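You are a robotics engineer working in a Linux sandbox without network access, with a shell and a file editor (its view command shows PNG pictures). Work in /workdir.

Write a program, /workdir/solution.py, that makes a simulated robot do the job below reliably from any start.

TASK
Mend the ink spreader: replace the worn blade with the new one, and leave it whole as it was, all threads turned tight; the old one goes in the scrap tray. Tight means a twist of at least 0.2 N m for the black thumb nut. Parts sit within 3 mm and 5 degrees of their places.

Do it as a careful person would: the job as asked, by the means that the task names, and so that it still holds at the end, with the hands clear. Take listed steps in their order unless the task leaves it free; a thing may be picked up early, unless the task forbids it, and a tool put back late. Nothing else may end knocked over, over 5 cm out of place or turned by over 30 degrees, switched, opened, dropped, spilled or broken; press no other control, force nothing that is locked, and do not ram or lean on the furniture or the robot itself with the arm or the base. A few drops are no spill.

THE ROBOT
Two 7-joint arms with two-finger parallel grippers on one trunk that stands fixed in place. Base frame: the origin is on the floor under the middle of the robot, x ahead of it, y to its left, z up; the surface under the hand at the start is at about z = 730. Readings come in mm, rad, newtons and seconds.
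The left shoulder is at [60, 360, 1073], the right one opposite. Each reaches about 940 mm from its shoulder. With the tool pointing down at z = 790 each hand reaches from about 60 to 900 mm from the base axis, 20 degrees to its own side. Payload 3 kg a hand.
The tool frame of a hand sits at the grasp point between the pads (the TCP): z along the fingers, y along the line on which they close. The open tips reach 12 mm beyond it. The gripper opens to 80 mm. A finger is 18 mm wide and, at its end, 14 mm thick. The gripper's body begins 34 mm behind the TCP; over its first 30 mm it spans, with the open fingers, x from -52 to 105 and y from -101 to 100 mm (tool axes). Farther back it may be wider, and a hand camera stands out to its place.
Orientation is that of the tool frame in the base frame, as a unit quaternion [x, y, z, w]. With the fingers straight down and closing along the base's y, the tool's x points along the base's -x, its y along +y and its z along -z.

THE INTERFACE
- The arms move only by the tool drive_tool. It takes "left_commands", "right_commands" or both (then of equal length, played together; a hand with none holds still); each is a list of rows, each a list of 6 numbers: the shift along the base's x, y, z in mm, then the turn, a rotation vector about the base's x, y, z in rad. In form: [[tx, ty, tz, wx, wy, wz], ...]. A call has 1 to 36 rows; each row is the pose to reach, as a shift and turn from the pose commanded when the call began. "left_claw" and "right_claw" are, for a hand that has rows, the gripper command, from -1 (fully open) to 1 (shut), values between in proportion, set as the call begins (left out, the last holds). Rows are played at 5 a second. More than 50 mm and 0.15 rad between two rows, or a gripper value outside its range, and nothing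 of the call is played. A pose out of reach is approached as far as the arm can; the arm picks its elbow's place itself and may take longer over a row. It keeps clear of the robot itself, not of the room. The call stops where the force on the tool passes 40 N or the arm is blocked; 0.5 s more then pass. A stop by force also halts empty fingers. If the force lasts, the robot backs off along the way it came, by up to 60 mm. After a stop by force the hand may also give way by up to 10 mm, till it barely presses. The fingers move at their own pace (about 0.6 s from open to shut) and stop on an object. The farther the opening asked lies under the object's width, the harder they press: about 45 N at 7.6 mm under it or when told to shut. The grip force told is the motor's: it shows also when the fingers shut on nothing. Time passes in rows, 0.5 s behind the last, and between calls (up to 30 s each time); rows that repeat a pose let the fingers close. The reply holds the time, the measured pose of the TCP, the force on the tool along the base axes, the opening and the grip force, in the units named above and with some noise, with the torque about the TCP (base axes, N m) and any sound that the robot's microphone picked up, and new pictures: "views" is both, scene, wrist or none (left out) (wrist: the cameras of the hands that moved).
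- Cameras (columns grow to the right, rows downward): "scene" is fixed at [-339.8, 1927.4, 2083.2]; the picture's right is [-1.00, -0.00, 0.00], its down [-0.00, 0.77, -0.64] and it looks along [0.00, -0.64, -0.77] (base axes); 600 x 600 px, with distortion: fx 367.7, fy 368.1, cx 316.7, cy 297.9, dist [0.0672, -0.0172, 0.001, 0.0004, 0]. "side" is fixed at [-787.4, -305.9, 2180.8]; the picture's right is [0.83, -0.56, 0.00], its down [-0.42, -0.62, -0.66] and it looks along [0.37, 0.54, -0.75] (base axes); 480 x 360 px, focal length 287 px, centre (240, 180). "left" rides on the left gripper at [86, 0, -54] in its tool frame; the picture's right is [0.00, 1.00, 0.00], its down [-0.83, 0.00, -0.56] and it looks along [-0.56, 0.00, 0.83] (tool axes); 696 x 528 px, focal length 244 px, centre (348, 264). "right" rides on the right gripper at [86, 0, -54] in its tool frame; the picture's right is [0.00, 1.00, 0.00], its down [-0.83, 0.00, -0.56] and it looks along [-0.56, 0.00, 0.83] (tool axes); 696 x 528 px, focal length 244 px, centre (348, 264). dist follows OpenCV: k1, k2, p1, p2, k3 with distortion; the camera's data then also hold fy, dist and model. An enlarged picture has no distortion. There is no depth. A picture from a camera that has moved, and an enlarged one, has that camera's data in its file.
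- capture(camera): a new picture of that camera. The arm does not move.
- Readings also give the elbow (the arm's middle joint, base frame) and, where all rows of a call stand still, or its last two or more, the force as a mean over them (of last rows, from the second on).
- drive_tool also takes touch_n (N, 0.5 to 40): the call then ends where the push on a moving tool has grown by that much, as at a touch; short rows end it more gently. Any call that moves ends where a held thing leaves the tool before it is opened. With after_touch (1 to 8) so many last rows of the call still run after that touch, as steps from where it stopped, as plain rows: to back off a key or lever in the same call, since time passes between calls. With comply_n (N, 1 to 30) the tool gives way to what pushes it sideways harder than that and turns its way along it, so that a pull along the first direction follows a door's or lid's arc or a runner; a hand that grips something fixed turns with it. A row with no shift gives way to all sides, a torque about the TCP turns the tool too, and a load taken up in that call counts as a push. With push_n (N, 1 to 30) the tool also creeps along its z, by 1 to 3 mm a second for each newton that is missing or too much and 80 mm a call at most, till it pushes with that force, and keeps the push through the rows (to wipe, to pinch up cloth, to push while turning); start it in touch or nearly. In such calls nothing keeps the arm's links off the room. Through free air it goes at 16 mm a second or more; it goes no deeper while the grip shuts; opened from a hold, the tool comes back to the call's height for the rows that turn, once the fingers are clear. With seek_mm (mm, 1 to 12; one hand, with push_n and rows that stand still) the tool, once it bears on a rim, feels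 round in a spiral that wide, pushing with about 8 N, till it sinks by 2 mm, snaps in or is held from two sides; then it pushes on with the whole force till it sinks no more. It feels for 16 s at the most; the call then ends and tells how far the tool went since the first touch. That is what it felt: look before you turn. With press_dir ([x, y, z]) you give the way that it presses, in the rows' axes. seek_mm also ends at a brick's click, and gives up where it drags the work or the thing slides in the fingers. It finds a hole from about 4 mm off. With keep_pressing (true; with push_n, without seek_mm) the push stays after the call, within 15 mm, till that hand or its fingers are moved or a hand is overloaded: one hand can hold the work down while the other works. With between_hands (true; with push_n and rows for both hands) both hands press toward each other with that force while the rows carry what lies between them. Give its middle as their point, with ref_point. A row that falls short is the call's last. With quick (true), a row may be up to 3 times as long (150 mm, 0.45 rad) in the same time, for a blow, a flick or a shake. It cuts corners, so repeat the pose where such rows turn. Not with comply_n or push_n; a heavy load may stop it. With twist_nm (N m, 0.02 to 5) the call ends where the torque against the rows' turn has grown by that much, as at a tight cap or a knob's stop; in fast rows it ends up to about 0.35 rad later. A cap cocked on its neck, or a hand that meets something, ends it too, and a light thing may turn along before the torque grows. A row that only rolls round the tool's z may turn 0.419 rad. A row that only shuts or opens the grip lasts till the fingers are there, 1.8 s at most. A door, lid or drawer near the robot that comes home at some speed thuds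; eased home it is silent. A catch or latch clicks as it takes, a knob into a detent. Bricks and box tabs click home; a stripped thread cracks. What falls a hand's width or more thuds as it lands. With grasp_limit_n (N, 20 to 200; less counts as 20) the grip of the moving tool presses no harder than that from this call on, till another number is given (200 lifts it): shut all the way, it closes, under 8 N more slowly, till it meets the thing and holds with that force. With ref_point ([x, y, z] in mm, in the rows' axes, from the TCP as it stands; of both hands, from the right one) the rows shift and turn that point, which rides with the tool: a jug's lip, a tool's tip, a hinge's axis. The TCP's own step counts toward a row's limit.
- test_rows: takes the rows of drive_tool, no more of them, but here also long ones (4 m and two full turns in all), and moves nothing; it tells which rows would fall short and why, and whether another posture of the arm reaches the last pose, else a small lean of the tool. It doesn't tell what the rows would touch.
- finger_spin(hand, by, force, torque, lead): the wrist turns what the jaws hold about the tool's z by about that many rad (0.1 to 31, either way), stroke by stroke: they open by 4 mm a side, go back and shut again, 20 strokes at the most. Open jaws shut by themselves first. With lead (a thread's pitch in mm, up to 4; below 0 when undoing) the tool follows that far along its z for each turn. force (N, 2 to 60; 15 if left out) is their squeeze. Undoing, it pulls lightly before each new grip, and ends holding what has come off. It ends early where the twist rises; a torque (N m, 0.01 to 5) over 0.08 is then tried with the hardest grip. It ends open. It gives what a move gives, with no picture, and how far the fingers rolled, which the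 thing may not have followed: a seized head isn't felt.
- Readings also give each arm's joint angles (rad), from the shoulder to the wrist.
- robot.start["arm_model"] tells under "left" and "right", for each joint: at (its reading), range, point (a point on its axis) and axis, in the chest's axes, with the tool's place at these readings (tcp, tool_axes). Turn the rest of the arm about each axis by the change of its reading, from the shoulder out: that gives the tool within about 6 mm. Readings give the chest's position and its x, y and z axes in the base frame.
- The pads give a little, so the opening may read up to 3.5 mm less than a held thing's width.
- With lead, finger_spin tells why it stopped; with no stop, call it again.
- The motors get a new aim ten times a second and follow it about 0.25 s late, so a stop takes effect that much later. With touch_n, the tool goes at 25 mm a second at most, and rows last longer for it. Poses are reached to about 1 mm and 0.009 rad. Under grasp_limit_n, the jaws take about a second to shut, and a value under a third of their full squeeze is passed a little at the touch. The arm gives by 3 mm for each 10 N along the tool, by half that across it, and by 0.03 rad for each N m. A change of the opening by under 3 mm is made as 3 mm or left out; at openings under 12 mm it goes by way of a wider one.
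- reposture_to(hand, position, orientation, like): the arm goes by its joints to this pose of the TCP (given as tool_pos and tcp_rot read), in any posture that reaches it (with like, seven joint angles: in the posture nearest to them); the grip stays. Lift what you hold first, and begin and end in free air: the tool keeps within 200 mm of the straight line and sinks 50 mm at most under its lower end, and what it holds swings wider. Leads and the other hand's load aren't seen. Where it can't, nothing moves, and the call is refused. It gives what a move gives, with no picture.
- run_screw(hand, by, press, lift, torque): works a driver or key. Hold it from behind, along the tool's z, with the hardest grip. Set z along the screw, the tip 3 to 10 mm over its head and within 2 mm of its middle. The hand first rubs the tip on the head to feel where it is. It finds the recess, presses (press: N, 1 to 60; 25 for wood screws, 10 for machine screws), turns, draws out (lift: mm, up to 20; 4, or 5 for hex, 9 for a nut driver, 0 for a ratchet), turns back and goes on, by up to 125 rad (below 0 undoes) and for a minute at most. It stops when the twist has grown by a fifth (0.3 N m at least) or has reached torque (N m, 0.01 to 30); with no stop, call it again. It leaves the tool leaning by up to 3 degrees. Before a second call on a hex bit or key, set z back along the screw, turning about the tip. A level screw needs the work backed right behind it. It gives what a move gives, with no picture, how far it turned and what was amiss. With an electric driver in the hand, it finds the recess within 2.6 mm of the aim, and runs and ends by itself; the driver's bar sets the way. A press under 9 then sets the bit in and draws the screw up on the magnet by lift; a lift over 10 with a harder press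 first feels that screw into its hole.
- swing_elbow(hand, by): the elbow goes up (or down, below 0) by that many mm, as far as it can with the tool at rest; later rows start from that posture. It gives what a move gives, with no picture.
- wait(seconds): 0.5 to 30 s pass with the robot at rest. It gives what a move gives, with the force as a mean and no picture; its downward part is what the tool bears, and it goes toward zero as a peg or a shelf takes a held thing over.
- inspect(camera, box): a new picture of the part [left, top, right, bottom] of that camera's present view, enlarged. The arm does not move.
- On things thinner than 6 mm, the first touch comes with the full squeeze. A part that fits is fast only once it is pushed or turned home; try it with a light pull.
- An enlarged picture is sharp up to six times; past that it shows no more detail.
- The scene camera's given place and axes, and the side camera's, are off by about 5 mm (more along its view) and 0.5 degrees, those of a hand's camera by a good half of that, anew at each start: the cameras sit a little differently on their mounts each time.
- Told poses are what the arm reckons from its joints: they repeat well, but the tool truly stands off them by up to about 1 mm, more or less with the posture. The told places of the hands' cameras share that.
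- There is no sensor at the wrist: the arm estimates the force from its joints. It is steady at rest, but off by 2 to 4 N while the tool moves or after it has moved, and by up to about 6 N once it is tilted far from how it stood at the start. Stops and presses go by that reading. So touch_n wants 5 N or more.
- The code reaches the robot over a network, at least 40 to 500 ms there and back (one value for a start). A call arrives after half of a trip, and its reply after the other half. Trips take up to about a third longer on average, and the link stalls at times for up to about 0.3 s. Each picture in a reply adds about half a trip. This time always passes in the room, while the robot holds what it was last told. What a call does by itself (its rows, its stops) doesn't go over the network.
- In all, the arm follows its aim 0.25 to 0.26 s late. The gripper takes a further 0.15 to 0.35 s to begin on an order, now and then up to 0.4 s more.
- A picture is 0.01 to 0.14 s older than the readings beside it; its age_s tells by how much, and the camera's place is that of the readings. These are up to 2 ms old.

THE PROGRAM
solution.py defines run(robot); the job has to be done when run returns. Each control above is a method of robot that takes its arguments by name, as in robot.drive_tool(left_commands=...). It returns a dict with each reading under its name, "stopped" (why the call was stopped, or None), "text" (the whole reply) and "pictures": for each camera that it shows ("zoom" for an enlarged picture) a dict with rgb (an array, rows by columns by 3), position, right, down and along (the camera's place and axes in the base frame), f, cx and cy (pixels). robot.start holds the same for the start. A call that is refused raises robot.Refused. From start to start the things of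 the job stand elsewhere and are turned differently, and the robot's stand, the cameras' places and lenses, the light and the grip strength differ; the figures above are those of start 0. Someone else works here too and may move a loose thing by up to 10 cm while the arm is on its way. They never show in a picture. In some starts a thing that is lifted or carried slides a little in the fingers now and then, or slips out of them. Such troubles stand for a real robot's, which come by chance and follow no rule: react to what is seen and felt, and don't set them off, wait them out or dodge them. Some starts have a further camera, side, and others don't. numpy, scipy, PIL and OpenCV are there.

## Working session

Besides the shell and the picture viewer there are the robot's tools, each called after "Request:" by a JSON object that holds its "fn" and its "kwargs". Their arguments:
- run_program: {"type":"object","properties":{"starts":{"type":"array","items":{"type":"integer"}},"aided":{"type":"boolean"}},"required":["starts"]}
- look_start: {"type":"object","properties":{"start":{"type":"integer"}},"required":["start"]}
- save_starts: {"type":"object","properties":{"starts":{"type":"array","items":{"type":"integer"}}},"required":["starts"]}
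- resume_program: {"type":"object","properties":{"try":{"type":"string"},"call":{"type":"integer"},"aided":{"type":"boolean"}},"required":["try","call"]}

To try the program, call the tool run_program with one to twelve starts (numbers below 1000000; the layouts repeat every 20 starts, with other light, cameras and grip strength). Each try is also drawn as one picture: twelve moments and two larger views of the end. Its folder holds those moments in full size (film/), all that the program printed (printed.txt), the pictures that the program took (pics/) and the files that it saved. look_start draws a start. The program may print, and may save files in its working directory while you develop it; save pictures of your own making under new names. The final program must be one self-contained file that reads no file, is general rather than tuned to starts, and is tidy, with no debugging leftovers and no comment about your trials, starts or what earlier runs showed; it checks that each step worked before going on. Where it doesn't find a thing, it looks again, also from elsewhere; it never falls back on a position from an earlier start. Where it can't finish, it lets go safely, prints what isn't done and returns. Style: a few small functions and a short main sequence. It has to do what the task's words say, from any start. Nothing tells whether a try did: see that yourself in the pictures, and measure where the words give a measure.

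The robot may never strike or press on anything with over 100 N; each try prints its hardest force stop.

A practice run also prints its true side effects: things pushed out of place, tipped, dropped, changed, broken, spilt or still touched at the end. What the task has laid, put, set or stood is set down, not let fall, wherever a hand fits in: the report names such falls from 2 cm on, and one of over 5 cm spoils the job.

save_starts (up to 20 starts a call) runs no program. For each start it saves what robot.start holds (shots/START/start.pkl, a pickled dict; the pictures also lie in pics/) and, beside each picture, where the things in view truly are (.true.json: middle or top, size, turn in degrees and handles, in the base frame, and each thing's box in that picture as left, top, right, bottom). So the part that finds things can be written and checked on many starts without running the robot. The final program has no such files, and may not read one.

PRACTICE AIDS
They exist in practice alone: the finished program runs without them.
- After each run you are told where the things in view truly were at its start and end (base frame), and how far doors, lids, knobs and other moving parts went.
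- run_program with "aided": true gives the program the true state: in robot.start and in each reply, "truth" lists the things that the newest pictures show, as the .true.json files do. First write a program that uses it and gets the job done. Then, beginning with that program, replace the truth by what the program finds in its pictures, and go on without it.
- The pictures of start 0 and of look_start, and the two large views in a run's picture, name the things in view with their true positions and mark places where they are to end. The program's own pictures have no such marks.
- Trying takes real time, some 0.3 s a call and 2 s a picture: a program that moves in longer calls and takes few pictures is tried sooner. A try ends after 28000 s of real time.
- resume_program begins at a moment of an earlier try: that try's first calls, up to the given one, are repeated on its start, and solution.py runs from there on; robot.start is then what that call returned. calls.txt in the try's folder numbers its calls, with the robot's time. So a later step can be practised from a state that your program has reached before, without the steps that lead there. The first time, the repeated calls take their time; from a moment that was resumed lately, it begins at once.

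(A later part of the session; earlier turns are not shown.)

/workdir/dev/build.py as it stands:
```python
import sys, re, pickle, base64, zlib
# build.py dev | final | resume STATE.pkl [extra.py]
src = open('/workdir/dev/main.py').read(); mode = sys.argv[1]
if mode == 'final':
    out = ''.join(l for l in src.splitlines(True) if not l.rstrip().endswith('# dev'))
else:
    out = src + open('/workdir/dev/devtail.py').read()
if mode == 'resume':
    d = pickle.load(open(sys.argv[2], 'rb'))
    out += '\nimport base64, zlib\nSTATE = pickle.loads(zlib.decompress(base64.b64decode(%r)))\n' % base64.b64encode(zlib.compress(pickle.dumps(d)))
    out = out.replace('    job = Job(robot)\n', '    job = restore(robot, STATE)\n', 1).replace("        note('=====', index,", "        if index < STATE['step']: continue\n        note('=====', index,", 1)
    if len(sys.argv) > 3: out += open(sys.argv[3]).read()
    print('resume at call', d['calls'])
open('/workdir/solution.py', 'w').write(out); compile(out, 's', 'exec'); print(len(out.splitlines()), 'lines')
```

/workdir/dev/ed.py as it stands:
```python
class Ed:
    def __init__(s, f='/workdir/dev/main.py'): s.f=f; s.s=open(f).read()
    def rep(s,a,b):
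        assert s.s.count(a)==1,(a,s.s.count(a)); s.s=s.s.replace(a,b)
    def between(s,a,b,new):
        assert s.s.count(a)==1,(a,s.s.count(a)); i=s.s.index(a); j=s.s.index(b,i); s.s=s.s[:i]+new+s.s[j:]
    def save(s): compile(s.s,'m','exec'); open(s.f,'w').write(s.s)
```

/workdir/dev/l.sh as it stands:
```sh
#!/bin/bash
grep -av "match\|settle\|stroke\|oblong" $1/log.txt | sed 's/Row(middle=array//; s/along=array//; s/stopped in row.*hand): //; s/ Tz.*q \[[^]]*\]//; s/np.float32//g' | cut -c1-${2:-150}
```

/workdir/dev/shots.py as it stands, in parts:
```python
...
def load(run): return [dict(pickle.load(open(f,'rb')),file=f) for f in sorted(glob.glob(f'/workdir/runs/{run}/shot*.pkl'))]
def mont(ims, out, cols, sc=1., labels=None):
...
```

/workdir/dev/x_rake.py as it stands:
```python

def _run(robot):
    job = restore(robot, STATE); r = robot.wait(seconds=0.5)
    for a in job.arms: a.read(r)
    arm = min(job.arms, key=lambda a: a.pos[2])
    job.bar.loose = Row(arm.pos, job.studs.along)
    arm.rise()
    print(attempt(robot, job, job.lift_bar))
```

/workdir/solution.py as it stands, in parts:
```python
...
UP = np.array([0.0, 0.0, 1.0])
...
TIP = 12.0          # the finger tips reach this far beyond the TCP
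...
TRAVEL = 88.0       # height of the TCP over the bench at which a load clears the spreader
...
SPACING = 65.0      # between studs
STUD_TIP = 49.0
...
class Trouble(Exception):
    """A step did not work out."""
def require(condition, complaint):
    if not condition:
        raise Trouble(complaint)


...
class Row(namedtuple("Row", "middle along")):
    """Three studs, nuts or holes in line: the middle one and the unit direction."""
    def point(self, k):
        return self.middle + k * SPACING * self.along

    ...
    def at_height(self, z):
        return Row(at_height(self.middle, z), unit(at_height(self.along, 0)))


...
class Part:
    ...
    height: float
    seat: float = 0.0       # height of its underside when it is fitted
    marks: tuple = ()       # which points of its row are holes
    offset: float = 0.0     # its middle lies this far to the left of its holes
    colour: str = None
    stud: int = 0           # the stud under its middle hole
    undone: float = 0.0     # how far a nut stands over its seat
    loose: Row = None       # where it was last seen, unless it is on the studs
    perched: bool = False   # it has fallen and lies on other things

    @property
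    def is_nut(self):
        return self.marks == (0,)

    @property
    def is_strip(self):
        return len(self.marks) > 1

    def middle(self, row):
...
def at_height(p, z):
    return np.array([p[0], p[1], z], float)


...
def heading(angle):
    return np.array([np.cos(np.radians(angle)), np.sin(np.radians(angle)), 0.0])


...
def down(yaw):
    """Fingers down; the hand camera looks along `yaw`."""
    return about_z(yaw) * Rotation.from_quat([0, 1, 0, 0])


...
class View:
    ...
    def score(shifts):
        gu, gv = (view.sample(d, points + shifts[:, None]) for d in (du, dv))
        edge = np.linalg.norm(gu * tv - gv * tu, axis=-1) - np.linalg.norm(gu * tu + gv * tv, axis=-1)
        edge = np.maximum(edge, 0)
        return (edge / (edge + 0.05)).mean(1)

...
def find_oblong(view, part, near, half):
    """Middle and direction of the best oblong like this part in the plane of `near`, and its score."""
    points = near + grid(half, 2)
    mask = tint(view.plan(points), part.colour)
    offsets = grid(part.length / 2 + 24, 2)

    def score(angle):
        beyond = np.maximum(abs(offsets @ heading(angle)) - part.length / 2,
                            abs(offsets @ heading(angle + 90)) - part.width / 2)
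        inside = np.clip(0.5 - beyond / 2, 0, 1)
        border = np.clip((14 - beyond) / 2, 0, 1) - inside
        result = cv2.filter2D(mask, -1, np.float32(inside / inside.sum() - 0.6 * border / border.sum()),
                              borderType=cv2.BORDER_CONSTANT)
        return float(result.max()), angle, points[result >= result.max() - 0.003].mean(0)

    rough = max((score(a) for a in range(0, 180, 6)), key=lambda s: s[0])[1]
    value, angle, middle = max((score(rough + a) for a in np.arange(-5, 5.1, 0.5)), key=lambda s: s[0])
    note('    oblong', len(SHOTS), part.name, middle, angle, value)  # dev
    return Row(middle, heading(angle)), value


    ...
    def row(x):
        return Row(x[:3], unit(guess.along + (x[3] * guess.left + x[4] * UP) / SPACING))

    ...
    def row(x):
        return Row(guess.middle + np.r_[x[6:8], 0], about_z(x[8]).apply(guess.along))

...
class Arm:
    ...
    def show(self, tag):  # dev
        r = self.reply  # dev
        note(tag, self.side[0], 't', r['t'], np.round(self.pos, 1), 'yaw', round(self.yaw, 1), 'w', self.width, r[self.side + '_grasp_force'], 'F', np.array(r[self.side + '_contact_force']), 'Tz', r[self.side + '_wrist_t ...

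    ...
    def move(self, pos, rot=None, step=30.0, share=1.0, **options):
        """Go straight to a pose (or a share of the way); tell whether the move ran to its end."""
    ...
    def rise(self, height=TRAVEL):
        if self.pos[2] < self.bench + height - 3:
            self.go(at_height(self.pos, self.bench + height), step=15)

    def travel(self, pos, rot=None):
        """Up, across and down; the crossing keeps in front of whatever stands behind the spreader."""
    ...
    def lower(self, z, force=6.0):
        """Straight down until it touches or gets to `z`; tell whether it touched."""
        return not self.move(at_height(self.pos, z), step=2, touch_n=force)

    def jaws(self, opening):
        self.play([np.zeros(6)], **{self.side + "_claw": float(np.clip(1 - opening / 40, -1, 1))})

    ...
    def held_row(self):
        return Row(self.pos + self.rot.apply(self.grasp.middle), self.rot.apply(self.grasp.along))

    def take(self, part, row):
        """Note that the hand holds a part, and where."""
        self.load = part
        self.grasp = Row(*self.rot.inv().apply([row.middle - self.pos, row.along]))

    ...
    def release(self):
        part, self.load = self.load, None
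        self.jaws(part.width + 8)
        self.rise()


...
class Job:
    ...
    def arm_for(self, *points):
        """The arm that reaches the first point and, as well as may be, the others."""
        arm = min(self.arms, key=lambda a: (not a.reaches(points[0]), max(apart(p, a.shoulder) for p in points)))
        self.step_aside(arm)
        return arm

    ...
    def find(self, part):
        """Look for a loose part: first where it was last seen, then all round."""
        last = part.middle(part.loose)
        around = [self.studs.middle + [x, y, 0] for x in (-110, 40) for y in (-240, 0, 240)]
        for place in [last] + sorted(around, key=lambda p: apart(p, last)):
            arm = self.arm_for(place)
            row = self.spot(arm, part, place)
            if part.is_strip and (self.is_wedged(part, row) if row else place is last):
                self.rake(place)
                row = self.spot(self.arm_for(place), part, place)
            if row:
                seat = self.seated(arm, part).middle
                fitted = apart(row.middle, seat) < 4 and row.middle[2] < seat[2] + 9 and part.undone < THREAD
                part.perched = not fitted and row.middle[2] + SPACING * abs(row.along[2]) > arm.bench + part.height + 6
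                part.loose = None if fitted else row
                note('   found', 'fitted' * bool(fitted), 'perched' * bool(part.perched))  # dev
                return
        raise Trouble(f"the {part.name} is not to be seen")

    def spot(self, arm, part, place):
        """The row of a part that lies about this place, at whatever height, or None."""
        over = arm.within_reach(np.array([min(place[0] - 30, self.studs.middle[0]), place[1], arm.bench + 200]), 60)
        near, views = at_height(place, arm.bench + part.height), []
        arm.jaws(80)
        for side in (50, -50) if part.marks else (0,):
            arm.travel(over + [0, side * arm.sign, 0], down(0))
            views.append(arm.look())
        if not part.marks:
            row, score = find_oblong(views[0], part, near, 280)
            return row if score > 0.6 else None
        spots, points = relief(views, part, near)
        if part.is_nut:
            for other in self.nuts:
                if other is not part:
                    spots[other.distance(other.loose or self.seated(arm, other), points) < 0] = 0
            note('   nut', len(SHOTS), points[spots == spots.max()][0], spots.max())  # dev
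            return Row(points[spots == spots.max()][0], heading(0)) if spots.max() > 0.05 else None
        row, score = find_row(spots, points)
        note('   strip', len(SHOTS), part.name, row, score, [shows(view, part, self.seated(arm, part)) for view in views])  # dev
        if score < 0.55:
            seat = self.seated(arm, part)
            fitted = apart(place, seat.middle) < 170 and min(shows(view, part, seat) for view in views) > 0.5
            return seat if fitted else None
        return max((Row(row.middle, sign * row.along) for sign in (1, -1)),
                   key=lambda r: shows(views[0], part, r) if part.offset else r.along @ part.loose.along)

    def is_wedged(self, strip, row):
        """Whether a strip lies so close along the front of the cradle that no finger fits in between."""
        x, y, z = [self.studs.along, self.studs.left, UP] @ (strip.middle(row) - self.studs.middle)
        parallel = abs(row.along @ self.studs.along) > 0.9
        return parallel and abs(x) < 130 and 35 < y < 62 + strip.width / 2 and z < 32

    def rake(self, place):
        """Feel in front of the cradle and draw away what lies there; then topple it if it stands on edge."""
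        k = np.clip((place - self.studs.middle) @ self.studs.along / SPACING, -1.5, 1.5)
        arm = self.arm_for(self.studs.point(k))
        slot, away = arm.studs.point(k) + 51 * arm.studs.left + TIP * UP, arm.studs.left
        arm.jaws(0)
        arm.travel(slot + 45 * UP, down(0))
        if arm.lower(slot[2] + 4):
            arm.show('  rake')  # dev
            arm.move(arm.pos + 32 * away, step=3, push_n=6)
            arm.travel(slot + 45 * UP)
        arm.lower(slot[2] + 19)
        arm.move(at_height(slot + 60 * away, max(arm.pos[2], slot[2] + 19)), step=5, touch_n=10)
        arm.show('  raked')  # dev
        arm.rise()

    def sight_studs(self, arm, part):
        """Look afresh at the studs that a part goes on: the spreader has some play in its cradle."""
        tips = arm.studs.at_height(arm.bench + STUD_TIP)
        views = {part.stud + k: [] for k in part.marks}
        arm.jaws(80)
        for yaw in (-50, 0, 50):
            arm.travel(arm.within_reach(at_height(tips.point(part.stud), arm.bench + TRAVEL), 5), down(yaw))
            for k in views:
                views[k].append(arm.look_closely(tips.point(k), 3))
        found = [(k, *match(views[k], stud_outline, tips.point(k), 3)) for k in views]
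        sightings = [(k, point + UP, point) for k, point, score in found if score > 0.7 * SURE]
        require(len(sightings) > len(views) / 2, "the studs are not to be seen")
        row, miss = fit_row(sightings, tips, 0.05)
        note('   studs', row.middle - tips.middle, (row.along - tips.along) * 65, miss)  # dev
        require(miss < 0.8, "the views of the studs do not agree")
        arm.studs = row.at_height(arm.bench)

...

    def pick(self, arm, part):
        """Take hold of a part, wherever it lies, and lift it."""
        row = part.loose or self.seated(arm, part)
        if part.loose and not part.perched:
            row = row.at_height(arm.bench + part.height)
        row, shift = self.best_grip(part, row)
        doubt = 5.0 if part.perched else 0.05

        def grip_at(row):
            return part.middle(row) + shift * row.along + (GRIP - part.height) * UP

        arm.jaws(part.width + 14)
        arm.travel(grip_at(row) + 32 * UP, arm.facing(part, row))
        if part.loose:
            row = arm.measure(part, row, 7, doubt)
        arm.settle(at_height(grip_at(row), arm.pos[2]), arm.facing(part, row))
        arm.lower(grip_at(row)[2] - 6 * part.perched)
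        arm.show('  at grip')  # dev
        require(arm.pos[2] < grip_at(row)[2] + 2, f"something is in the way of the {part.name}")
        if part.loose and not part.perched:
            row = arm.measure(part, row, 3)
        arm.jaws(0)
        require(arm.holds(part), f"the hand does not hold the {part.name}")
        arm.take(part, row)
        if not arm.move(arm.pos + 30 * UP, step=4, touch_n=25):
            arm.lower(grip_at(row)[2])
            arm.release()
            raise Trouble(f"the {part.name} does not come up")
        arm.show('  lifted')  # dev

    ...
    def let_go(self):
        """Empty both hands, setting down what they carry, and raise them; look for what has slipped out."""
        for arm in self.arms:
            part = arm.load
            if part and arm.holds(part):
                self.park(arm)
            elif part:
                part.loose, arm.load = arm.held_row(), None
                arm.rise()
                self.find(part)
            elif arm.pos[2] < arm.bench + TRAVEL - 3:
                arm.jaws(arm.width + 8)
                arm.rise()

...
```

```bash
cd /workdir; grep -a -h "^DROP" runs/029*/log.txt | python3 -c "
import sys,re
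for l in sys.stdin:
    if 'nut' in l: print(l.strip()[:150])
    else: print(l.strip()[:110])"; for s in 69 50 35; do echo "## $s"; dev/l.sh runs/029_start$s 130 | grep -a "^DROP\|^TROUBLE\|   strip\|found\|rake\|at grip\|measure" | tac | awk '{print} /^DROP/{n++; if(n==(('$s'==50)?2:1))exit}' | tac | head -24; done; grep -a -B3 -A2 "passed its limit" runs/029_start34/log.txt | cut -c1-250
```

```text
DROP 63 thumb nut 0 hand [-149.    0.   18.] [([-149.0, 91.0, 7.0], -3.0, 0), ([-148.0, -0.0, 7.0], 1.0, 0), ([-149.0, -90.0, 7.0], -95.0, 0)]
DROP 63 clamp bar 0 hand [-87.   0.  16.] [([-87.0, 2.0, 5.0], -89.0, 0)]
DROP 83 new blade 0 hand [-19. -90.  88.] [([-26.0, -103.0, 28.0], -162.0, 12)]
DROP 61 thumb nut -1 hand [-100.  -24.   64.] [([0.0, 66.0, 50.0], -90.0, 0), ([0.0, 1.0, 50.0], -90.0, 0), ([-100.0, -24.0, 7.0], -3.0, 0)]
DROP 68 clamp bar 0 hand [-74.  79.  88.] [([-52.0, 60.0, 5.0], -87.0, 0)]
DROP 83 clamp bar 0 hand [-124.  108.   88.] [([-113.0, 93.0, 18.0], -81.0, 8)]
DROP 99 clamp bar 0 hand [-185.  198.   88.] [([-186.0, 197.0, 5.0], -90.0, 0)]
DROP 103 clamp bar 0 hand [-0.  1. 88.] [([-21.0, 0.0, 44.0], -90.0, 97)]
DROP 61 thumb nut -1 hand [-154. -112.   40.] [([-0.0, 65.0, 50.0], -90.0, 0), ([-0.0, 0.0, 50.0], -90.0, 0), ([-156.0, -112.0, 7.0], 68.0, 0)]
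DROP 69 worn blade 0 hand [ -1. 131.  88.] [([-13.0, 100.0, 41.0], -55.0, 21)]
DROP 62 thumb nut 1 hand [-150.   92.   33.] [([-151.0, 92.0, 6.0], -3.0, 0), ([-0.0, 0.0, 49.0], -90.0, 0), ([-151.0, -89.0, 6.0], -4.0, 0)]
DROP 68 clamp bar 0 hand [-88.   0.  64.] [([-87.0, 1.0, 4.0], -94.0, 0)]
DROP 79 clamp bar 0 hand [-89.   0.  22.] [([-91.0, 0.0, 4.0], -90.0, 0)]
DROP 90 clamp bar 0 hand [-88.  -1.  64.] [([-87.0, 0.0, 4.0], -90.0, 0)]
DROP 83 new blade 0 hand [-102. -183.   74.] [([-102.0, -183.0, 4.0], -79.0, 0)]
DROP 123 clamp bar 0 hand [ 1. -1. 80.] [([-0.0, 0.0, 38.0], -90.0, 0)]
DROP 155 thumb nut 1 hand [-31.  71.  87.] [([-55.0, 75.0, 7.0], 18.0, 0), ([-151.0, 1.0, 7.0], -111.0, 0), ([-0.0, -64.0, 50.0], -89.0, 0)]
DROP 62 thumb nut 1 hand [-100.   82.   89.] [([-88.0, 79.0, 7.0], 10.0, 0), ([0.0, -1.0, 50.0], -90.0, 0), ([-150.0, -93.0, 7.0], -4.0, 0)]
DROP 68 clamp bar 0 hand [-88. -70.  29.] [([-88.0, -70.0, 5.0], -90.0, 0)]
DROP 119 clamp bar 0 hand [-22. -17.  88.] [([-52.0, -35.0, 11.0], -88.0, 90)]
DROP 144 clamp bar 0 hand [ 1.  0. 68.] [([0.0, -0.0, 38.0], -90.0, 180)]
DROP 64 worn blade 0 hand [ -0. 142.  88.] [([12.0, 127.0, 31.0], -42.0, 16)]
DROP 81 worn blade 0 hand [ 60. 306.  45.] [([60.0, 306.0, 8.0], 15.0, 0)]
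DROP 86 new blade 0 hand [-12.  -1.  73.] [([-12.0, -0.0, 28.0], -90.0, 0)]
DROP 138 thumb nut 1 hand [-1. 66. 88.] [([-1.0, 66.0, 56.0], 29.0, 0), ([-149.0, -1.0, 7.0], -95.0, 0), ([-0.0, -64.0, 50.0], -91.0, 0)]
DROP 63 clamp bar 0 hand [-88.   0.  17.] [([-88.0, 1.0, 5.0], -90.0, 0)]
DROP 86 new blade 0 hand [-13.   1.  68.] [([-13.0, 0.0, 28.0], -90.0, 0)]
DROP 101 new blade 0 hand [-13.   0.  64.] [([-13.0, 1.0, 28.0], -90.0, 0)]
DROP 116 new blade 0 hand [-3. -0. 51.] [([-15.0, 0.0, 29.0], -90.0, 5)]
## 69
DROP 116 new blade 0 hand [-3. -0. 51.] [([-15.0, 0.0, 29.0], -90.0, 5)]
TROUBLE the new blade slipped out of the hand
   strip 119 new blade ([578.31, -54.71, 768.7 ]), ([-0.17,  0.98, -0.09])) 0.22 [(0.95492166), (0.93514013)]
   found fitted 
TROUBLE the studs are not to be seen
TROUBLE the studs are not to be seen
## 50
DROP 61 thumb nut -1 hand [-154. -112.   40.] [([-0.0, 65.0, 50.0], -90.0, 0), ([-0.0, 0.0, 50.0], -90.0, 0), ([-156.0, -112.0, 7.
TROUBLE the thumb nut slipped out of the hand
   found  
   found  
   measure thumb nut [ 0.57 -0.37  0.  ] [0. 0. 0.] 0.0
   measure thumb nut [0.67 0.47 0.  ] [0. 0. 0.] 0.0
  at grip r t 520.2 [581.1  -9.5 778.4] yaw 90.0 w 36.3 0.1 F [ 2.7  0.4 -0.4]  
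   found  
  at grip l t 560.3 [567.8  -9.8 770.3] yaw -89.8 w 63.9 0.1 F [0.6 1.3 0.2]  
DROP 69 worn blade 0 hand [ -1. 131.  88.] [([-13.0, 100.0, 41.0], -55.0, 21)]
TROUBLE the worn blade slipped out of the hand
   strip 72 worn blade ([557.41,  69.19, 775.2 ]), ([-0.55,  0.76, -0.34])) 0.27 [(0.0), (0.0)]
  rake l t 592.2 [528.7  87.5 781.4] yaw 0.0 w 0.0 30.2 F [ 1.   1.4 -0.8] TOUCH 
  raked l t 605.5 [468.9  87.9 776.8] yaw 0.0 w 0.0 30.1 F [ 2.   1.8 -1. ]  
   strip 74 worn blade ([554.41,  72.69, 777.2 ]), ([-0.5 ,  0.81, -0.31])) 0.28 [(0.0), (0.0)]
   strip 76 worn blade ([578.12,  98.13, 772.2 ]), ([ 0.49, -0.8 ,  0.35])) 0.81 [(0.009529595), (0.0)]
   found  perched
   found  
   strip 79 worn blade ([577.02,  99.37, 775.2 ]), ([-0.49,  0.8 , -0.34])) 1.0 [(0.25886884), (0.2888889)]
   found  perched
   measure worn blade [ 1.3  -0.92 -2.81] [ 1.66 -0.88 -4.05] 0.1
  at grip l t 669.0 [555.6 110.5 764.1] yaw -59.0 w 63.9 0.1 F [1.7 0.8 0.1]  
   strip 84 worn blade ([507. , 175.5, 737.2]), ([1.  , 0.  , 0.03])) 0.99 [(0.0), (0.0)]
   found  
## 35
DROP 103 clamp bar 0 hand [-0.  1. 88.] [([-21.0, 0.0, 44.0], -90.0, 97)]
TROUBLE the clamp bar slipped out of the hand
   strip 106 clamp bar ([728.35,  -5.16, 764.5 ]), ([ 0.02,  1.  , -0.03])) 0.2 [(0.19577424), (0.2)]
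  raked r t 716.7 [620.1  -8.1 762.1] yaw -0.2 w 0.0 25.9 F [ 2.1  1.4 -1.6]  
   strip 108 clamp bar ([906.85, -84.16, 798.5 ]), ([ 0.36,  0.93, -0.03])) 0.16 [(0.19808143), (0.2)]
   strip 110 clamp bar ([ 572.52, -110.02,  773.5 ]), ([ 0.01, -1.  , -0.04])) 0.29 [(0.19201376), (0.2)]
   strip 112 clamp bar ([495.52, -84.52, 778.5 ]), ([-0.01, -0.95, -0.31])) 0.23 [(0.48423716), (0.49305466)]
   strip 114 clamp bar ([854.02,  94.98, 797.9 ]), ([-0.2 , -0.98, -0.03])) 0.17 [(0.45568758), (0.14569776)]
   strip 116 clamp bar ([ 782.02, -379.02,  736.5 ]), ([-1.,  0.,  0.])) 0.22 [(0.62412107), (0.1591599)]
   strip 118 clamp bar ([494.02,  99.98, 765.9 ]), ([0., 1., 0.])) 0.24 [(0.5092001), (0.43983185)]
   strip 120 clamp bar ([ 494.52, -304.52,  756.5 ]), ([0.01, 0.95, 0.3 ])) 0.24 [(0.36995164), (0.27520669)]
TROUBLE the clamp bar is not to be seen
   strip 123 clamp bar ([930.35, -17.16, 762.5 ]), ([ 0.  ,  1.  , -0.06])) 0.22 [(0.1931594), (0.2)]
  raked r t 833.9 [620.5  -8.  761.5] yaw -0.0 w 0.0 35.4 F [ 1.8  0.9 -0.3]  
   strip 125 clamp bar ([727.35,  -8.16, 766.5 ]), ([ 0.01,  1.  , -0.03])) 0.23 [(0.1933029), (0.2)]
   strip 127 clamp bar ([572.52, -87.52, 773.5 ]), ([-0.01,  1.  , -0.01])) 0.42 [(0.1831781), (0.19987775)]
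   strip 129 clamp bar ([ 495.52, -145.52,  771.5 ]), ([0.01, 0.97, 0.26])) 0.24 [(0.43492857), (0.48831528)]
   strip 131 clamp bar ([870.52,  97.48, 785.9 ]), ([-0.39, -0.92,  0.1 ])) 0.18 [(0.43821293), (0.14378662)]
   strip 133 clamp bar ([ 783.52, -379.02,  736.5 ]), ([1., 0., 0.])) 0.21 [(0.6240947), (0.1539927)]
   strip 135 clamp bar ([493.52, 142.48, 748.9 ]), ([-0.01, -0.99, -0.16])) 0.24 [(0.5142339), (0.3406101)]
   strip 137 clamp bar ([ 494.52, -305.52,  757.5 ]), ([0.01, 0.95, 0.32])) 0.24 [(0.28785002), (0.21929169)]
TROUBLE the clamp bar is not to be seen
   strip 140 clamp bar ([727.35,  -5.66, 766.5 ]), ([ 0.02,  1.  , -0.03])) 0.21 [(0.19782813), (0.2)]
  raked r t 952.3 [620.3  -8.3 761.4] yaw -0.2 w 0.0 37.5 F [ 0.4 -0.6 -0.9]  
    settle 5 [ 0.08  0.06 -0.1 ] [-0.15  0.06  0.27]
  at grip l t 653.1 [621.8 158.6 749.2] yaw -81.5 w 35.5 0.1 F [-1.3  0.   1.2] Tz -0.06 q [ 0.1  0.2  1.9 -0.7]  
  lifted l t 656.6 [622.1 158.7 779. ] yaw -81.5 w 21.4 48.5 F [-1.9  1.1 -2.9] Tz -0.07 q [ 0.1  0.2  1.9 -0.7]  
  parked l t 664.7 [544.9 262.8 742.5] yaw -90.3 w 21.4 49.0 F [-1.3  0.4  0.8] Tz -0.07 q [-0.1  0.2  2.3 -1.1] stopped in row 13 (left hand): the force on the tool passed its limit at 40 N (the readings are from after the stop) ['stops so far: 1, t
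   strip 93 clamp bar Row(middle=array([544.5, 287. , 739. ]), along=array([-0.01,  1.  ,  0.02])) 1.04 [np.float32(0.44721702), np.float32(0.6666667)]
   found  
```

```bash
cd /workdir && dev/l.sh runs/029_start50 130 | tail -32;  dev/l.sh runs/029_start69 130 | tail -22; cd dev; python3 - <<'E'
import shots, cv2, numpy as np
ims=[];lab=[]
for run,idx in (('50',None),('69',[117,118,119]),('35',[104,105,106])):
    S={int(s['file'][-7:-4]):s for s in shots.load('029_start'+run)}
    if idx is None:
        idx=[i for i in S if S[i]['tag']=='look'][-3:] 
    for i in idx: ims.append(S[i]['rgb']); lab.append(f'{run}:{i}')
shots.mont(ims,'/tmp/m.png',3,0.75,lab)
E
```

```text
  parked l t 682.6 [487.  162.2 749.4] yaw 0.0 w 49.5 39.0 F [ 0.3  0.8 -0.4] TOUCH 
   strip 84 worn blade ([507. , 175.5, 737.2]), ([1.  , 0.  , 0.03])) 0.99 [(0.0), (0.0)]
   found  
   measure worn blade [-0.36 -0.59 -0.02] [ 0.   -0.2   0.03] 0.11
  at grip l t 712.9 [507.7 162.1 750.9] yaw 0.0 w 63.6 0.1 F [ 1.1  1.3 -0.4] TOUCH 
TROUBLE something is in the way of the worn blade
   found  
   ends [ 69.36 110.93] [740.28 734.12]
   strip 91 worn blade ([507.5, 176. , 737.2]), ([1.  , 0.01, 0.  ])) 0.97 [(0.0), (0.0)]
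   found  
   measure worn blade [-0.62 -1.05 -0.  ] [-0.    0.33  0.  ] 0.02
  at grip l t 752.7 [507.  161.9 751.2] yaw -0.0 w 63.6 0.1 F [ 1.2  1.6 -0.1] TOUCH 
TROUBLE something is in the way of the worn blade
   found  
   ends [ 67.99 111.07] [737.2 737.2]
   strip 98 worn blade ([506.1, 175. , 740.2]), ([1.  , 0.  , 0.02])) 1.01 [(0.0), (0.0)]
   found  
   measure worn blade [ 0.72  0.07 -0.  ] [ 0.   -0.22  0.  ] 0.01
  at grip l t 789.6 [506.5 162.3 746.6] yaw 0.2 w 63.6 0.0 F [1.2 1.  0.5]  
   measure worn blade [ 0.15 -0.3  -0.01] [ 0.   -0.02  0.01] 0.05
  lifted l t 798.1 [506.3 162.3 776.1] yaw 0.2 w 49.5 39.5 F [ 1.7  1.6 -3.6]  
   STOP l t 799.6 [506.5 162.4 818.5] yaw 0.2 w 39.6 0.0 F [ 0.2  1.3 -1.6] the held thing left the tool 
TROUBLE the worn blade slipped out of the hand
   strip 107 worn blade ([504.51, 173.66, 740.2 ]), ([1.  , 0.01, 0.02])) 0.94 [(0.0), (0.0)]
   found  
   found  
   ends [ 70.89 113.98] [741.75 738.65]
   strip 110 worn blade ([505.61, 173.66, 737.2 ]), ([1.  , 0.  , 0.03])) 1.03 [(0.0), (0.0)]
   found  
   measure worn blade [-0.21 -0.73 -0.02] [ 0.   -0.19  0.03] 0.11
  at grip l t 841.9 [504.7 160.7 751.3] yaw -0.0 w 63.6 0.1 F [ 1.1  1.2 -0.4] TOUCH 
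TROUBLE something is in the way of the worn blade
   studs [-0.12  0.01  0.  ] [0.03 0.   0.  ] 0.04
  at grip r t 725.7 [567.1 -60.1 769.8] yaw 90.0 w 63.8 0.1 F [0.5 0.9 1.4]  
  lifted r t 730.2 [566.8 -59.6 799.5] yaw 90.0 w 49.6 49.3 F [ 0.7  0.3 -1.1]  
   measure new blade [-0.05 -0.49  0.36] [-0.05 -0.   -0.03] 0.06
DROP 101 new blade 0 hand [-13.   0.  64.] [([-13.0, 1.0, 28.0], -90.0, 0)]
TROUBLE the new blade slipped out of the hand
   strip 104 new blade ([579.35, -56.61, 761.7 ]), ([ 0.06,  0.99, -0.11])) 0.22 [(1.0), (1.0)]
   found fitted 
   studs [-0.56  0.13  0.  ] [0.05 0.   0.  ] 0.1
  at grip r t 804.2 [567.4 -59.8 768.8] yaw 90.2 w 63.5 0.1 F [ 1.5  1.  -0.4]  
  lifted r t 808.7 [567.1 -59.7 798.7] yaw 90.2 w 49.6 49.5 F [-0.2  0.2 -1.3]  
   measure new blade [ 0.31 -0.25  0.25] [ 0.04  0.   -0.1 ] 0.02
DROP 116 new blade 0 hand [-3. -0. 51.] [([-15.0, 0.0, 29.0], -90.0, 5)]
TROUBLE the new blade slipped out of the hand
  SHORT of [577.6 -60.7 817.7] False [-0.401, 0.881, 0.974, 1.99, -0.998, 0.859, -0.424]
   r t 834.0 [566.5 -60.1 813.3] yaw 90.2 w 5.2 49.1 F [ 1.4  0.6 -3.3]  
   strip 119 new blade ([578.31, -54.71, 768.7 ]), ([-0.17,  0.98, -0.09])) 0.22 [(0.95492166), (0.93514013)]
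   found fitted 
TROUBLE the studs are not to be seen
TROUBLE the studs are not to be seen
  wound r t 908.2 [ 400.  -420.5 1019.6] yaw 0.2 w 80.0 0.1 F [1.7 0.9 0.2]  
  unwound r t 913.3 [ 399.9 -420.4 1019.7] yaw -0.0 w 80.0 0.1 F [0.8 0.1 0. ]  
```

View /tmp/m.png

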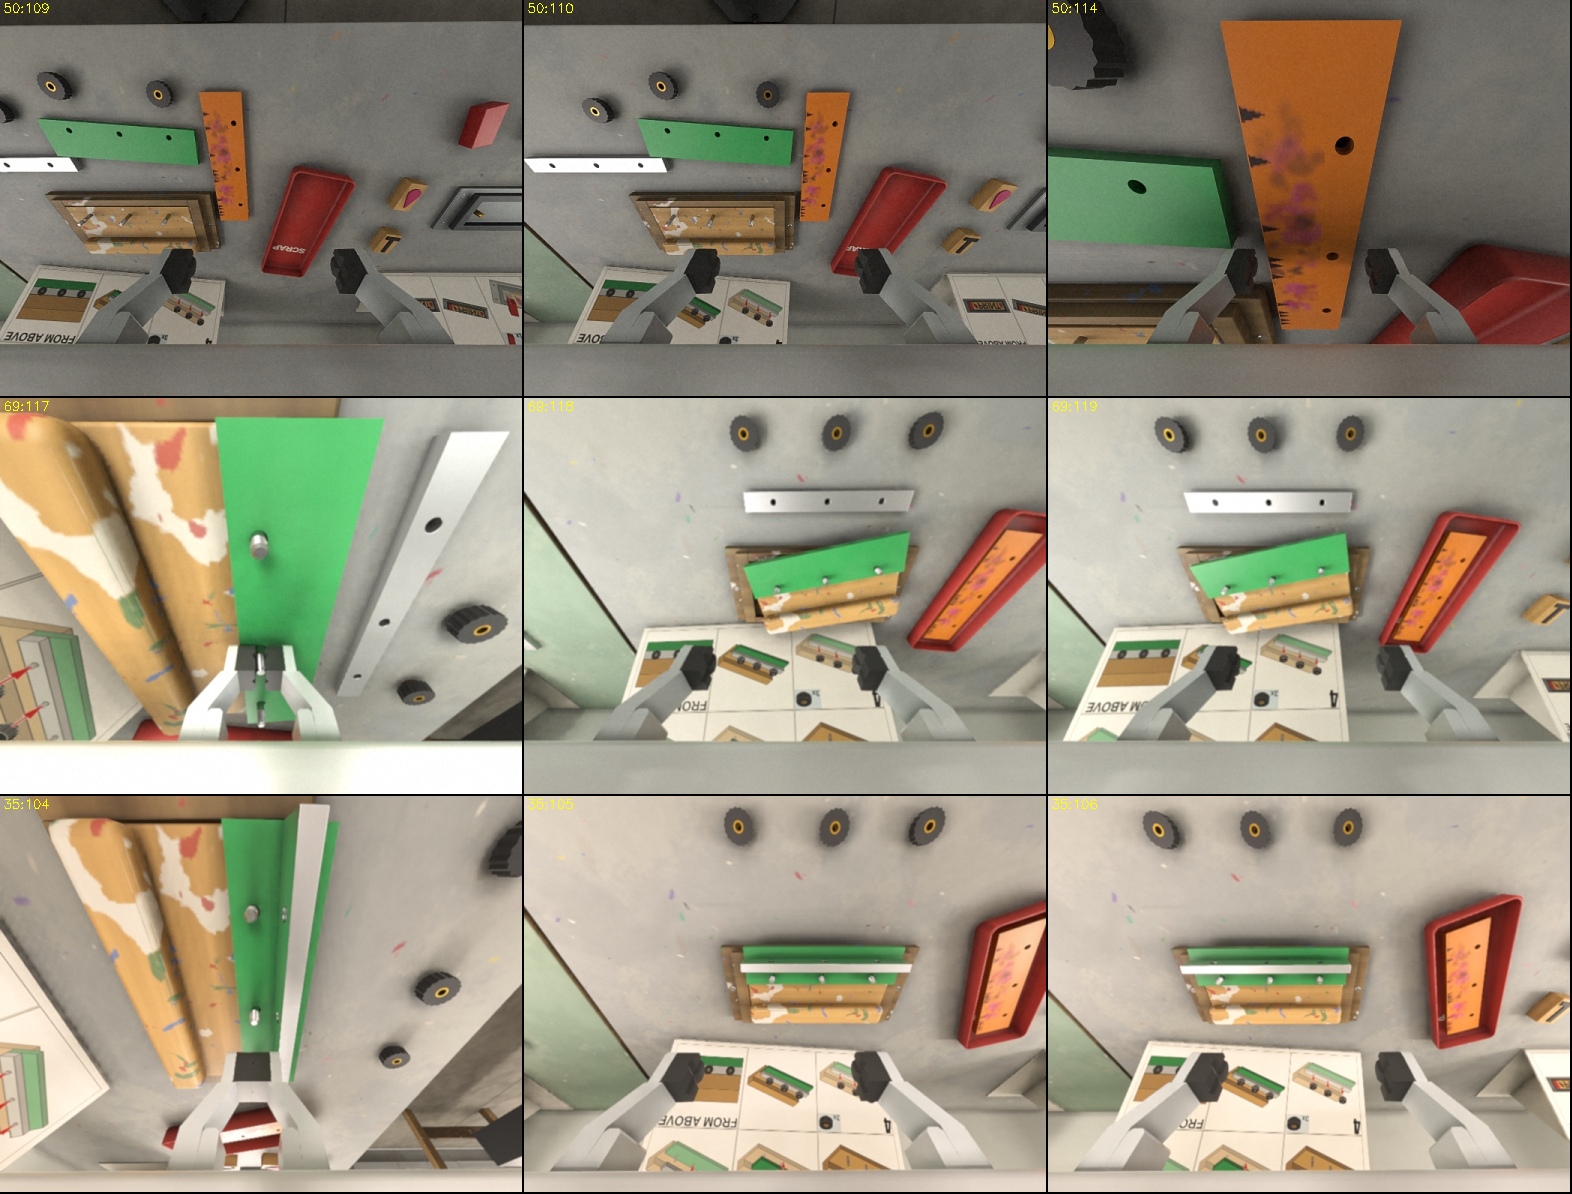

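```bash
cd /workdir/dev && python3 - <<'E'
from ed import Ed
e=Ed()
e.rep('''    return Row(middle, heading(angle)), value
''','''    return Row(middle - part.offset * heading(angle + 90), heading(angle)), value
''')
e.rep('''    """Middle and direction of the best oblong like this part in the plane of `near`, and its score."""''',
      '''    """The row of the best oblong like this part in the plane of `near`, up to a half turn, and its score."""''')
e.between('    def rake(self, place):','    def sight_studs(','''    def rake(self, place):
        """Brush a strip off the spreader's edge, draw it away from the cradle, and topple it if it stands on edge."""
        k = np.clip((place - self.studs.middle) @ self.studs.along / SPACING, -1.5, 1.5)
        arm = self.arm_for(self.studs.point(k))
        away, start = arm.studs.left, arm.studs.point(k) + TIP * UP
        slot = start + 51 * away
        arm.jaws(0)
        arm.brush(start + (STUD_TIP + 3) * UP, 45 * away)
        arm.travel(slot + 45 * UP)
        if arm.lower(slot[2] + 4):
            arm.show('  rake')  # dev
            arm.move(arm.pos + 32 * away, step=3, push_n=6)
        arm.brush(slot + 19 * UP, 60 * away)
        arm.show('  raked')  # dev

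''')
e.rep('''    def jaws(self, opening):''','''    def brush(self, start, shift):
        """Come down at `start`, or on what lies there, and push gently sideways."""
        self.travel(at_height(start, self.bench + TRAVEL), down(0))
        self.lower(start[2])
        self.move(self.pos + shift, step=5, touch_n=10)
        self.rise()

    def jaws(self, opening):''')
e.rep('''            if part.is_strip and (self.is_wedged(part, row) if row else place is last):
''','''            lost = place is last and last[2] > arm.bench + part.height + 6
            if part.is_strip and (self.is_wedged(part, row) if row else lost):
''')
e.rep('''    perched: bool = False   # it has fallen and lies on other things
''','''    perched: bool = False   # it has fallen and lies on other things
    balks: int = 0          # how often the fingers met something beside it
''')
e.between('''        if part.is_nut:
            return max(((Row(row.middle, heading(a)), 0)''','    def pick(','''        if part.is_nut:
            options = [(Row(row.middle, heading(a)), 0) for a in (0, 30, -30, 60, -60, 90)]
        else:
            options = [(row, shift) for shift in (0, 24, -24, 12, -12)]
        return sorted(options, key=room, reverse=True)[part.balks % len(options)]

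''')
e.rep('''        require(arm.pos[2] < grip_at(row)[2] + 2, f"something is in the way of the {part.name}")
''','''        if arm.pos[2] > grip_at(row)[2] + 2:
            part.balks += 1
            raise Trouble(f"something is in the way of the {part.name}")
''')
e.rep('''        arm.take(part, row)
        if not arm.move''','''        arm.take(part, row)
        part.balks = 0
        if not arm.move''')
e.rep('''                part.loose, arm.load = arm.held_row(), None
                arm.rise()
                self.find(part)''','''                part.loose = arm.held_row()
                arm.release()
                self.find(part)''')
e.save()
E
cd .. && sed -i "s/^SEED = .*/SEED = 1/" dev/x_slip.py && python3 dev/build.py resume runs/029_start35/state09.pkl dev/x_rake.py; sed -i 's/job.lift_bar))/job.fit_strip, job.bar))/' solution.py; grep -n "capture" runs/029_start35/calls.txt | awk -F'[: ]' '$1>470 && $1<560' | head -20; grep -a -A1 "^DROP" runs/029_start35/log.txt | cut -c1-100
```

```text
resume at call 360
1070 lines
471:471 773.1 s capture
474:474 775.9 s capture
479:479 787.7 s capture
482:482 790.4 s capture
487:487 801.4 s capture
490:490 804.1 s capture
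492:492 808.8 s capture
496:496 812.7 s capture
499:499 815.5 s capture
510:510 840.0 s capture
513:513 842.7 s capture
517:517 849.8 s capture
520:520 852.5 s capture
524:524 859.9 s capture
527:527 862.6 s capture
532:532 875.7 s capture
535:535 878.6 s capture
540:540 891.1 s capture
543:543 893.9 s capture
548:548 905.6 s capture
DROP 103 clamp bar 0 hand [-0.  1. 88.] [([-21.0, 0.0, 44.0], -90.0, 97)]
   STOP r t 687.8 [730.7  -7.6 818.5] yaw 90.0 w 0.0 38.2 F [-0.8  1.5  0.6] Tz -0.31 q [ 0.2  0.5  
```

```bash
cd /workdir && awk '$2>685 && $2<691' runs/029_start35/calls.txt
```

```text
419 686.6 s drive_tool
420 687.8 s drive_tool
421 687.8 s capture
422 688.9 s wait
423 689.0 s capture
424 690.4 s drive_tool
```

Request:
{"fn": "resume_program", "kwargs": {"try": "runs/029_start35", "call": 421}}

```text
start 35: the program ran to its end; ended at 814 s after 95 calls; force stops 0; side effects: none; picture: runs/030_start35/film.png
truly, at the start (base frame, mm): new blade middle [670.0, -245.0, 734.0], turned 1.0 degrees; long clamp bar middle [731.0, -10.0, 768.0], turned -90.0 degrees; black thumb nut middle [731.0, 55.0, 780.0], turned -90.0 degrees; black thumb nut middle [731.0, -10.0, 780.0], turned -90.0 degrees; black thumb nut middle [731.0, -75.0, 780.0], turned -90.0 degrees; worn blade middle [718.0, -10.0, 758.0], turned -90.0 degrees; blade scrap top [764.0, 280.0, 734.0], turned -67.0 degrees; scrap tray middle [764.0, 280.0, 742.0], turned -67.0 degrees; drop block middle [700.0, 440.0, 742.0], turned -100.0 degrees; red lock middle [595.0, 490.0, 740.0], turned -75.0 degrees; letter t block middle [805.0, 445.0, 742.0], turned 80.0 degrees; squeegee handle middle [765.0, -10.0, 760.0], turned -90.0 degrees; letter r block middle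 [595.0, 600.0, 742.0], turned -165.0 degrees
truly, at the end (base frame, mm): new blade middle [718.0, -8.0, 758.0], turned -90.0 degrees; long clamp bar middle [731.0, -8.0, 768.0], turned -90.0 degrees; black thumb nut middle [579.0, 80.0, 737.0], turned -3.0 degrees; black thumb nut middle [580.0, -9.0, 737.0], turned -94.0 degrees; black thumb nut middle [580.0, -102.0, 737.0], turned -94.0 degrees; worn blade middle [763.0, 280.0, 738.0], turned 23.0 degrees; blade scrap top [765.0, 280.0, 734.0], turned -67.0 degrees; squeegee handle middle [765.0, -9.0, 760.0], turned -90.0 degrees; squeegee leaflet middle [1002.0, -70.0, 863.0], turned -95.0 degrees; scrap tray middle [765.0, 280.0, 742.0], turned -67.0 degrees; red lock middle [595.0, 490.0, 740.0], turned -75.0 degrees; letter r block middle [595.0, 600.0, 742.0], turned -165.0 degrees; drop block middle [700.0, 440.0, 742.0], turned -100.0 degrees
None
```

```bash
cd /workdir && dev/l.sh runs/030_start35 | head -40
```

```text
   strip 88 clamp bar ([728.1,  -6.1, 765.5]), ([ 0.02,  1.  , -0.05])) 0.21 [(0.2), (0.2)]
  rake r t 719.6 [679.4  -7.1 752.9] yaw 0.1 w 0.0 25.5 F [-0.2  2.3  1. ] TOUCH 
  SHORT of [648.8  -6.8 818.5] False [0.295, 0.777, 0.284, 1.639, -0.286, 0.768, 0.716]
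   r t 724.3 [647.   -7.1 814.7] yaw -0.5 w 0.0 25.6 F [ 1.3  1.  -3.1]  
  raked r t 737.9 [619.4  -7.2 818.5] yaw 0.1 w 0.0 26.0 F [-2.6  0.9 -0.7]  
   strip 90 clamp bar ([640.6,  -7.1, 739.5]), ([ 0.03, -1.  ,  0.02])) 0.92 [(0.19657151), (0.19277206)]
   found  
   studs [ 0.29 -0.16  0.  ] [-0.06 -0.    0.  ] 0.17
   measure clamp bar [-0.48 -0.32  0.02] [0.13 0.   0.04] 0.17
  at grip r t 787.0 [640.2  -7.8 745.7] yaw 91.5 w 36.4 0.1 F [-2.   0.6  1.1]  
   measure clamp bar [-0.12 -0.23  0.01] [-0.01 -0.    0.02] 0.09
  lifted r t 794.2 [640.4  -8.  775.7] yaw 91.5 w 21.8 49.2 F [-0.6  1.3 -2. ]  
   measure clamp bar [ 0.11 -0.32 -2.59] [ 0.1  -0.   -0.77] 0.26
  seated r t 810.0 [731.2  -7.9 781.6] yaw 90.3 w 21.8 49.5 F [-1.8 -0.1 10. ]  
   seat error [0.04 0.32 0.34]
  SHORT of [731.   -7.9 818.5] False [0.141, 1.063, 0.518, 1.199, -0.525, 0.998, -0.857]
   r t 813.0 [731.2  -9.  814.1] yaw 89.8 w 29.6 0.1 F [-0.9  3.9 -0.2]  
```

```bash
cd /workdir && cp dev/main.py dev/main_v4.py && python3 dev/build.py dev
```

```text
1058 lines
```

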